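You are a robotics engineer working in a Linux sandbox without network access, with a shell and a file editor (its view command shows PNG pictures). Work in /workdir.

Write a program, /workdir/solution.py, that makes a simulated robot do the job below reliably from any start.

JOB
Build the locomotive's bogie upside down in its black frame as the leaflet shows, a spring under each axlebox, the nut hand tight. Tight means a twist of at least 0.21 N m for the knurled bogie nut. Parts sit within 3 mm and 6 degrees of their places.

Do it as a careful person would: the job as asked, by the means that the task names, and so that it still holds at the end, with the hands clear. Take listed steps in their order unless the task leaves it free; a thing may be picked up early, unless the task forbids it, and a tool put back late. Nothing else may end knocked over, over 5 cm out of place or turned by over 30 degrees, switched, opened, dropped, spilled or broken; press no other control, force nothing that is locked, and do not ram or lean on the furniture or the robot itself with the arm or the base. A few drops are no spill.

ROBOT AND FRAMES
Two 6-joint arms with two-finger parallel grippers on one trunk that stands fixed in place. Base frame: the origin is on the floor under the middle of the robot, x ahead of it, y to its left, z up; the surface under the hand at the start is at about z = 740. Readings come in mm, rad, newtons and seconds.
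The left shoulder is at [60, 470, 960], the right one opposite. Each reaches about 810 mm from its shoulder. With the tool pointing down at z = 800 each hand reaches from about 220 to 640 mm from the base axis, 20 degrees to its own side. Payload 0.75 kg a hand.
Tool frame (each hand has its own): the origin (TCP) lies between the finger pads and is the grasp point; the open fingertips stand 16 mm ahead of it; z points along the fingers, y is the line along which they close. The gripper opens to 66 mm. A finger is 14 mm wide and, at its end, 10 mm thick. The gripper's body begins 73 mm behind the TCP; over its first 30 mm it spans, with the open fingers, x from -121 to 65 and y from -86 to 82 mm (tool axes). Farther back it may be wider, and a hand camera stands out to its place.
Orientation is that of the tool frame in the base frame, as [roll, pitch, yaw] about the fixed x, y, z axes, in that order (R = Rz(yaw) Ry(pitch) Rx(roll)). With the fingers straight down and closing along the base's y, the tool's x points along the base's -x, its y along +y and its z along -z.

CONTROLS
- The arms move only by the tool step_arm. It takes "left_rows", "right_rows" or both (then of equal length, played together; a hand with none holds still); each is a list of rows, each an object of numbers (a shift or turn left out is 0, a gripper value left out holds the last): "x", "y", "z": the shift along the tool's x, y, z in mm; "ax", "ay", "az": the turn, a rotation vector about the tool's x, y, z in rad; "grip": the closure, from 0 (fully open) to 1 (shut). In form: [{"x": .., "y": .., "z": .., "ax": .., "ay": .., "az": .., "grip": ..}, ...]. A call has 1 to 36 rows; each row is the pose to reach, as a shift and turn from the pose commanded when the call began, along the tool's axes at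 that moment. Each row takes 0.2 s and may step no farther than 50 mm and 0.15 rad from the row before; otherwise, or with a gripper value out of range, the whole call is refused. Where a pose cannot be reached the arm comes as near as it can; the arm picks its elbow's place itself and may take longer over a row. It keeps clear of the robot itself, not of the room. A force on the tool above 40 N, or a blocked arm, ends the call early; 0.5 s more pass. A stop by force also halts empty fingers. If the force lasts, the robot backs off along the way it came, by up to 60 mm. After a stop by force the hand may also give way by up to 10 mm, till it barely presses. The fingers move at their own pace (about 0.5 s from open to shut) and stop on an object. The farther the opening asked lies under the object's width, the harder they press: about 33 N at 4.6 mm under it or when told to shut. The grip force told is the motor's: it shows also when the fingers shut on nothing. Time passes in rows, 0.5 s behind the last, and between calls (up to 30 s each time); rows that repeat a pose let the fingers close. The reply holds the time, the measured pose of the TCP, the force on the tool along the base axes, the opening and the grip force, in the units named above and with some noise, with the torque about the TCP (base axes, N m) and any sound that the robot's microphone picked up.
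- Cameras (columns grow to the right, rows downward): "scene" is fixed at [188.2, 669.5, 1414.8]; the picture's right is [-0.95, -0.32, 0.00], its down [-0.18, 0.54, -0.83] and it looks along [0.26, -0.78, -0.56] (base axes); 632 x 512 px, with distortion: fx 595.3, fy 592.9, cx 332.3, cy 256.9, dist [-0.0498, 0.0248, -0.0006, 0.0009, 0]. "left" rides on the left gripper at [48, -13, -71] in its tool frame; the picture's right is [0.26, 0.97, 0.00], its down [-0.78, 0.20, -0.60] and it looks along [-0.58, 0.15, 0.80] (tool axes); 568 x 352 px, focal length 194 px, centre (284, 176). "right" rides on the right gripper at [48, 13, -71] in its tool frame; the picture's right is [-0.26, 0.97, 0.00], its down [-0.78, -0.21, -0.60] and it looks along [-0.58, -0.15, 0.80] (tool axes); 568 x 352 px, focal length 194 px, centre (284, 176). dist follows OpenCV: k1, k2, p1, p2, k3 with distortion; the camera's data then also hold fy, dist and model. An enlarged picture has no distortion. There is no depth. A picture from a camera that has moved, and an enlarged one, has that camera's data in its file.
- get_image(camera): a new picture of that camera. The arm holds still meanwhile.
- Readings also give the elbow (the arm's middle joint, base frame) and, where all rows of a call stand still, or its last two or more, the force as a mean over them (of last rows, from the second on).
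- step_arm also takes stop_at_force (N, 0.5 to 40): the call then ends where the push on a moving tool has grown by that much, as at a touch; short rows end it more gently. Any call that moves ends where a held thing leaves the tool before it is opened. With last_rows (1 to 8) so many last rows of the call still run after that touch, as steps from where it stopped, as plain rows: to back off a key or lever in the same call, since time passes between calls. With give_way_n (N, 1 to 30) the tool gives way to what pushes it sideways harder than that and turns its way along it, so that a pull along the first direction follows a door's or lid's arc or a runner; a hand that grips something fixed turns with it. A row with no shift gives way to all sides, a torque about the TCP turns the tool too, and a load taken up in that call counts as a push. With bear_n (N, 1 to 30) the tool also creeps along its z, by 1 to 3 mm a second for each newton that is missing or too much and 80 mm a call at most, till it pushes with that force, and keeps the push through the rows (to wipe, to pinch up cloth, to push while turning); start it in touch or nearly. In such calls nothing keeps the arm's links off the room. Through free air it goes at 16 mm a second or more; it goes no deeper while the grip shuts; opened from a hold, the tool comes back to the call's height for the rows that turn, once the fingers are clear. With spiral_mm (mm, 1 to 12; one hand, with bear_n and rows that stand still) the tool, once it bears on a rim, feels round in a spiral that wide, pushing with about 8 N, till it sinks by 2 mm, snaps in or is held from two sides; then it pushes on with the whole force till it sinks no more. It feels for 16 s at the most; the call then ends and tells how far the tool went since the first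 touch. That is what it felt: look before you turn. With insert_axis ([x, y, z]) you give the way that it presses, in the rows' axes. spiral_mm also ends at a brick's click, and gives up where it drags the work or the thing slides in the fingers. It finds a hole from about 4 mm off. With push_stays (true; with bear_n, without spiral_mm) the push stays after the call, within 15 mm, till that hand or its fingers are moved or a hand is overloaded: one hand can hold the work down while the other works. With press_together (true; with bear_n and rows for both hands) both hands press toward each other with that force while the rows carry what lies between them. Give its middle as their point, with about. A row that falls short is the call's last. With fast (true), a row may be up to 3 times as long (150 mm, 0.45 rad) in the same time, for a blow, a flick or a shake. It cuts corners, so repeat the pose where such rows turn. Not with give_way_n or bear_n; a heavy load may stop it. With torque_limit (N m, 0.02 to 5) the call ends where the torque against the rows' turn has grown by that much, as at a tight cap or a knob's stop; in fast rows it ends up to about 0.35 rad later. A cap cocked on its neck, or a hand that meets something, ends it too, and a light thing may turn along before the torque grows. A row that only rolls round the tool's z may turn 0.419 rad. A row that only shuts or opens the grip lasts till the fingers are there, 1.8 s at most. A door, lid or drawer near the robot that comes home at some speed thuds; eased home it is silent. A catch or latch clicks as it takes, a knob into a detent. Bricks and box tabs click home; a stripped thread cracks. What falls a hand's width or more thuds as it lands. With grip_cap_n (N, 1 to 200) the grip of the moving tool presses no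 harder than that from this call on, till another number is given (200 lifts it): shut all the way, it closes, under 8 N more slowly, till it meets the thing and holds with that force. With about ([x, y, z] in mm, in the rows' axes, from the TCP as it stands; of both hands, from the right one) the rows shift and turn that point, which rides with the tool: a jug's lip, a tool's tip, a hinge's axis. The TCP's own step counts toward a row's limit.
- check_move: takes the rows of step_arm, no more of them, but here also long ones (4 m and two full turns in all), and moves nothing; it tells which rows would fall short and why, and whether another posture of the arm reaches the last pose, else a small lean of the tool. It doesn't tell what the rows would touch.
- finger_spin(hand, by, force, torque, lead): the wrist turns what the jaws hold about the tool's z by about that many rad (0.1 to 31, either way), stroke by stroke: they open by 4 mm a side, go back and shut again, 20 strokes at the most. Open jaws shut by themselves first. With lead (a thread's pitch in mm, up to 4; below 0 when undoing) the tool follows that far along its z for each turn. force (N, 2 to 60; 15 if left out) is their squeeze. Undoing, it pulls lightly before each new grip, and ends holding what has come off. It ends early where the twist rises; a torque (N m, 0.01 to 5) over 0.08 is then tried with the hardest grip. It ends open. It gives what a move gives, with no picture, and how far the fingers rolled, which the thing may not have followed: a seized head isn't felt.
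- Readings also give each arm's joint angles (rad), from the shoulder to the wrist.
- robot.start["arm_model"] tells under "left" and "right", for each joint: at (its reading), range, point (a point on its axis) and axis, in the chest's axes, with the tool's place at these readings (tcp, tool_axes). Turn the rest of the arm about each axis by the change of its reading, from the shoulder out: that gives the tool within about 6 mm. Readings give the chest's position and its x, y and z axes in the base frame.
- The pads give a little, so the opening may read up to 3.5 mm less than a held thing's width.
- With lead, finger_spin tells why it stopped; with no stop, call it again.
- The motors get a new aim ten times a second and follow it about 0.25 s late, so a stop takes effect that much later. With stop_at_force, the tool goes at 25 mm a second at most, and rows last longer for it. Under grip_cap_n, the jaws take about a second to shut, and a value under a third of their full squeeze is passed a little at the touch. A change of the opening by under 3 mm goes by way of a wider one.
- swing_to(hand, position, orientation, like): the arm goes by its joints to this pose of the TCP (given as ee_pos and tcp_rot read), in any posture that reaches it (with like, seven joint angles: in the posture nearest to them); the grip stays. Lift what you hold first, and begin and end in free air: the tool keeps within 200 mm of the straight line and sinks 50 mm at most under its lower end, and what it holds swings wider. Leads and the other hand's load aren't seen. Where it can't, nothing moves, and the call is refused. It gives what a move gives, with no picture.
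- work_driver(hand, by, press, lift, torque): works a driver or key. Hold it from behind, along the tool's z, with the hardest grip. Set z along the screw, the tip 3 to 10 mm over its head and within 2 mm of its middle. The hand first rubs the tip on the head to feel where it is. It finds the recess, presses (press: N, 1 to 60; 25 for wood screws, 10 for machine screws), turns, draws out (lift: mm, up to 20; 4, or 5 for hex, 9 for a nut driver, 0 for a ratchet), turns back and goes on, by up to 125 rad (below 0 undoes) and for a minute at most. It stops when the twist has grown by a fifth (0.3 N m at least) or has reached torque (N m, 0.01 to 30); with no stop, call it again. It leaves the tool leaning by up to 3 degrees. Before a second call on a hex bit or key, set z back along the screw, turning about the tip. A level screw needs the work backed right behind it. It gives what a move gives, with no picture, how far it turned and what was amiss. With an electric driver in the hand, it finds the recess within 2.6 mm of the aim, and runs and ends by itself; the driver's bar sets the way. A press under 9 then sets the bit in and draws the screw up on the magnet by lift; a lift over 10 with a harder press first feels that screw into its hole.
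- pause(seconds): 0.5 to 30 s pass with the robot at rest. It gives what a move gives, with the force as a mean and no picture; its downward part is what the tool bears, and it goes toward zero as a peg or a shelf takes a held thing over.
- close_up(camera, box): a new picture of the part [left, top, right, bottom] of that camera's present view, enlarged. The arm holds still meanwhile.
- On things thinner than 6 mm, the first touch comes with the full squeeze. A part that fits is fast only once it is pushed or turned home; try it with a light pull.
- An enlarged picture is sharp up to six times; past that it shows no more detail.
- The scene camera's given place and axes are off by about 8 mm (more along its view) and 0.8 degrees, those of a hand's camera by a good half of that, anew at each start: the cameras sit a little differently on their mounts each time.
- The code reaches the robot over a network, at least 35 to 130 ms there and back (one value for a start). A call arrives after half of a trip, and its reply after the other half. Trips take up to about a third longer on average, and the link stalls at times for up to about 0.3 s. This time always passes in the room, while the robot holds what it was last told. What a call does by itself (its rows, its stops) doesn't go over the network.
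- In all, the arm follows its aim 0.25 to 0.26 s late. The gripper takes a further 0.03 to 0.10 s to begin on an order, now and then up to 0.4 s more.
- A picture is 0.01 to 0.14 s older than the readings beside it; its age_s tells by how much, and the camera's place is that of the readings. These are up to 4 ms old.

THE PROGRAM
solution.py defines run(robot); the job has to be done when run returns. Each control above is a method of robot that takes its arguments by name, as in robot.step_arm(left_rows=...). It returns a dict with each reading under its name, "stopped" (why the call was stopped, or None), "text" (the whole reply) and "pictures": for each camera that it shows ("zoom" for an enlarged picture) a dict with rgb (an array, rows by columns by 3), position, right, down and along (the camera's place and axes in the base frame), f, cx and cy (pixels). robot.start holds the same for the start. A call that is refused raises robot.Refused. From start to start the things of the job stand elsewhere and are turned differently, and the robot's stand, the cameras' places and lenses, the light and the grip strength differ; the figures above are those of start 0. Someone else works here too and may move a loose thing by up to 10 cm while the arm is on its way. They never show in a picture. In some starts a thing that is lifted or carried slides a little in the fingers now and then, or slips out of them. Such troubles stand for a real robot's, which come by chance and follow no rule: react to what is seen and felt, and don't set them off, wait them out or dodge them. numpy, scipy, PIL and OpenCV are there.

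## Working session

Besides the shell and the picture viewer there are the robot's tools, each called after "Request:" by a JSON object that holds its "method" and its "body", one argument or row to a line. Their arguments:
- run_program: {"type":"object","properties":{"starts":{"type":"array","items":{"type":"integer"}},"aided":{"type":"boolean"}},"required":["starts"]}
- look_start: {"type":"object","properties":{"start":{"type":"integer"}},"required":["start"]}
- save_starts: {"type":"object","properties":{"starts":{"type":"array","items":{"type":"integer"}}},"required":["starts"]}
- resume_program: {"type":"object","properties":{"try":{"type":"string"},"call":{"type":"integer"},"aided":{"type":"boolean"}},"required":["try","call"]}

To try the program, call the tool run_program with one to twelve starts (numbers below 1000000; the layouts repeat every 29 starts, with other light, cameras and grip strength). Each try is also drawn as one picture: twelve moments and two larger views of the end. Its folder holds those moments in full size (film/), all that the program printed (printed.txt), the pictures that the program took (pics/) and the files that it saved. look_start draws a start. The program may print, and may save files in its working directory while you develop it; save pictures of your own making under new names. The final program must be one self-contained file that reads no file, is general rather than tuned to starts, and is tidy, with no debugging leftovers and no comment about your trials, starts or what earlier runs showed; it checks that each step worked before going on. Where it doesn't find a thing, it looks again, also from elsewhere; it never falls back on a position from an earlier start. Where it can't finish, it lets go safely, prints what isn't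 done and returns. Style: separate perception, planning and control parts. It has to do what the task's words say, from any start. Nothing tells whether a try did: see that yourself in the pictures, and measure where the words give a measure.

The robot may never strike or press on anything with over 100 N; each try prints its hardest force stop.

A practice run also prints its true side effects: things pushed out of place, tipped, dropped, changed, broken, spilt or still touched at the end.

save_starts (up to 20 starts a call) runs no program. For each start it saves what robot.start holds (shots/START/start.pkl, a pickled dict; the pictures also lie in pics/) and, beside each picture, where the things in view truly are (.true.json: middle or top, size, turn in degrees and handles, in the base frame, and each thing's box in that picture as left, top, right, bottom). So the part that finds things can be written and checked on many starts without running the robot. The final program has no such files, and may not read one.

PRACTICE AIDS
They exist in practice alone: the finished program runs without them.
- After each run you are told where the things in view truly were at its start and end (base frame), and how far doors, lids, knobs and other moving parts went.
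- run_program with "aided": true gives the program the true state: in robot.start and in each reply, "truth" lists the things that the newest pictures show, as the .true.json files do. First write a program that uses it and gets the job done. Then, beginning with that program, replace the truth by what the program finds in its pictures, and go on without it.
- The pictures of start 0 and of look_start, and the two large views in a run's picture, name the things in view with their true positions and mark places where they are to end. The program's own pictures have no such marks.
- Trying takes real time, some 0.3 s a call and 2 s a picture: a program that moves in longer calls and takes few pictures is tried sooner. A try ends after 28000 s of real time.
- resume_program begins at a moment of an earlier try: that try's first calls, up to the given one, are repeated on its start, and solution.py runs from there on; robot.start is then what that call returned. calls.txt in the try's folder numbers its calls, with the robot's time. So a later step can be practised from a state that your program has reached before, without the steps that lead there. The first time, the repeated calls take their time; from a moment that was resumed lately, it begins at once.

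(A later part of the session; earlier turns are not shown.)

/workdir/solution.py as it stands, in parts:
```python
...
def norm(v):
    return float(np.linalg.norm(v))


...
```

```bash
cd /workdir; for d in runs/072_start*; do cmp -s $d/solution.py solution.py && echo -n "same " || echo -n "DIFF "; done; echo
grep -n "open(\|pickle\|truth\|DEV\|checkpoint" solution.py | head; sed -n 1,30p solution.py
python3 - <<'E'
import numpy as np, glob, cv2
# frame x, y, turn; springs and axleboxes; wheel sets (with turn); keep plate, washer, nut
T={140:((456,-348,84),[(480,-411),(480,-411),(492,-292),(420,-404),(420,-404)],[(450,-407,84),(462,-289,-96)],[(457,-348),(456,-348),(456,-348)]),
142:((450,-329,-16),[(499,-375),(384,-342),(400,-284),(516,-318)],[(507,-347,164),(392,-314,-16)],[(450,-329),(450,-330),(450,-329)]),
143:((481,-375,111),[(475,-442),(531,-419),(531,-420),(487,-308),(432,-330)],[(459,-319,111),(502,-431,-69)],[(481,-375),(482,-375),(481,-375)]),
144:((414,-285,-154),[(347,-284),(481,-286),(455,-232)],[(359,-310,26),(469,-259,-154)],[(414,-285)]*3),
145:((499,-335,-14),[(448,-291),(433,-349)],[(557,-350,166),(440,-321,-14)],[(499,-335),(498,-335),(499,-335)]),
146:((537,-312,-115),[(535,-245),(485,-354),(589,-270),(540,-379)],[(512,-367,-115),(561,-258,65)],[(537,-312)]*3),
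147:((512,-227,10),[(576,-246),(448,-207),(458,-266),(458,-267),(566,-187),(566,-188),(448,-208)],[(453,-236,10),(572,-216,9)],[(512,-227)]*3),
148:((393,-369,-94),[(426,-311),(358,-427),(419,-431),(359,-427)],[(396,-309,-94),(389,-429,86)],[(392,-369),(392,-369),(393,-369)]),
149:((405,-324,-49),[(421,-389),(388,-259),(343,-298)],[(443,-370,-49),(365,-279,-49)],[(405,-324)]*3),
150:((457,-434,80),[(418,-487),(477,-498),(418,-488),(497,-379)],[(449,-493,80),(467,-374,-100)],[(457,-433),(458,-433),(457,-434)]),
151:((366,-263,10),[(302,-244),(311,-303),(420,-224)],[(306,-273,-171),(424,-255,9)],[(365,-263),(365,-263),(366,-263)])}
for n,(f,a,w,c) in T.items():
    t=np.radians(f[2]); R=np.array([[np.cos(t),-np.sin(t)],[np.sin(t),np.cos(t)]]); L=lambda p:np.abs((np.array(p,float)[:,:2]-f[:2])@R)
    print(n,[round(float(np.linalg.norm(L(p)-q,axis=1).max()),1) for p,q in ((a,(60,30)),(w,(60,0)),(c,(0,0)))],max(abs((x[2]-f[2]+90)%180-90) for x in w))
ims=[]
for d in sorted(glob.glob('runs/072_start*')):
    im=cv2.resize(cv2.imread(d+'/film.png')[600:,60:580],(390,300),interpolation=cv2.INTER_AREA); cv2.putText(im,d[-3:],(5,22),0,0.8,(0,255,255),2); ims.append(im)
ims.append(ims[0]*0); cv2.imwrite('/tmp/a.png',np.vstack([np.hstack(ims[i:i+4]) for i in (0,4,8)]))
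E
cat runs/072_start*/calls.txt | awk '{$1=$2=$3="";print}' | sort | uniq -c
```

```text
same same same same same same same same same same same 
"""Builds the locomotive's bogie upside down in its frame.

The order is the leaflet's: four springs, four axleboxes, two wheel sets, the keep plate, the washer and the nut.

Perception fits shapes of the known parts to the hand cameras' pictures, and calibrates both arms on the parts board.
Planning chooses the arm, the grasp and the way for each part, with stops on the table where it has to be turned over
or handed from the left arm to the right. Control makes the moves, looks after each one whether it has worked, and
searches anew for whatever has been moved or has slipped from the fingers.
"""

import contextlib
import copy
import functools
import itertools
import math

import cv2
import numpy as np
from scipy.ndimage import map_coordinates
from scipy.optimize import least_squares
from scipy.spatial import ConvexHull
from scipy.spatial.transform import Rotation

# ======================================================================================
# Geometry helpers (mm, rad; a pose is a 4 x 4 matrix)
# ======================================================================================

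EX, EY, EZ = np.eye(3)
rad = math.radians

140 [0.5, 0.7, 1.0] 0
142 [1.3, 1.6, 1.0] 0
143 [1.4, 0.5, 1.0] 0
144 [0.3, 1.7, 0.0] 0
145 [0.8, 0.9, 1.0] 0
146 [1.2, 1.4, 0.0] 0
147 [1.0, 1.4, 0.0] 1
148 [1.1, 1.2, 1.0] 0
149 [0.7, 1.5, 0.0] 0
150 [1.3, 2.4, 1.4] 0
151 [1.1, 2.7, 1.0] 1
   1251    close_up
    714    get_image
   6707    step_arm
```

View /tmp/a.png

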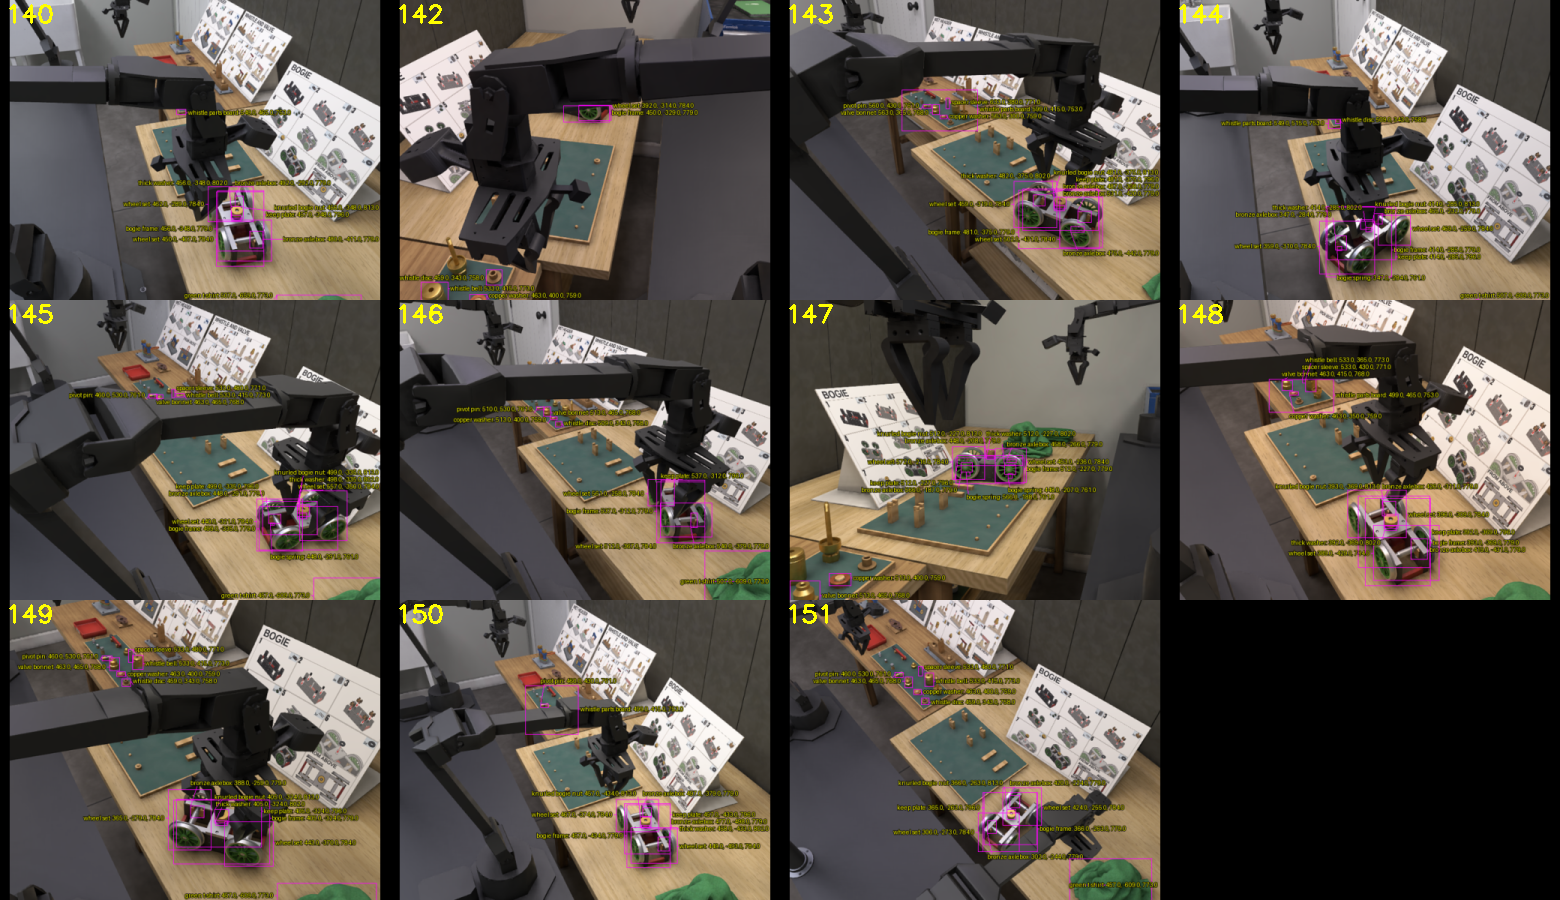

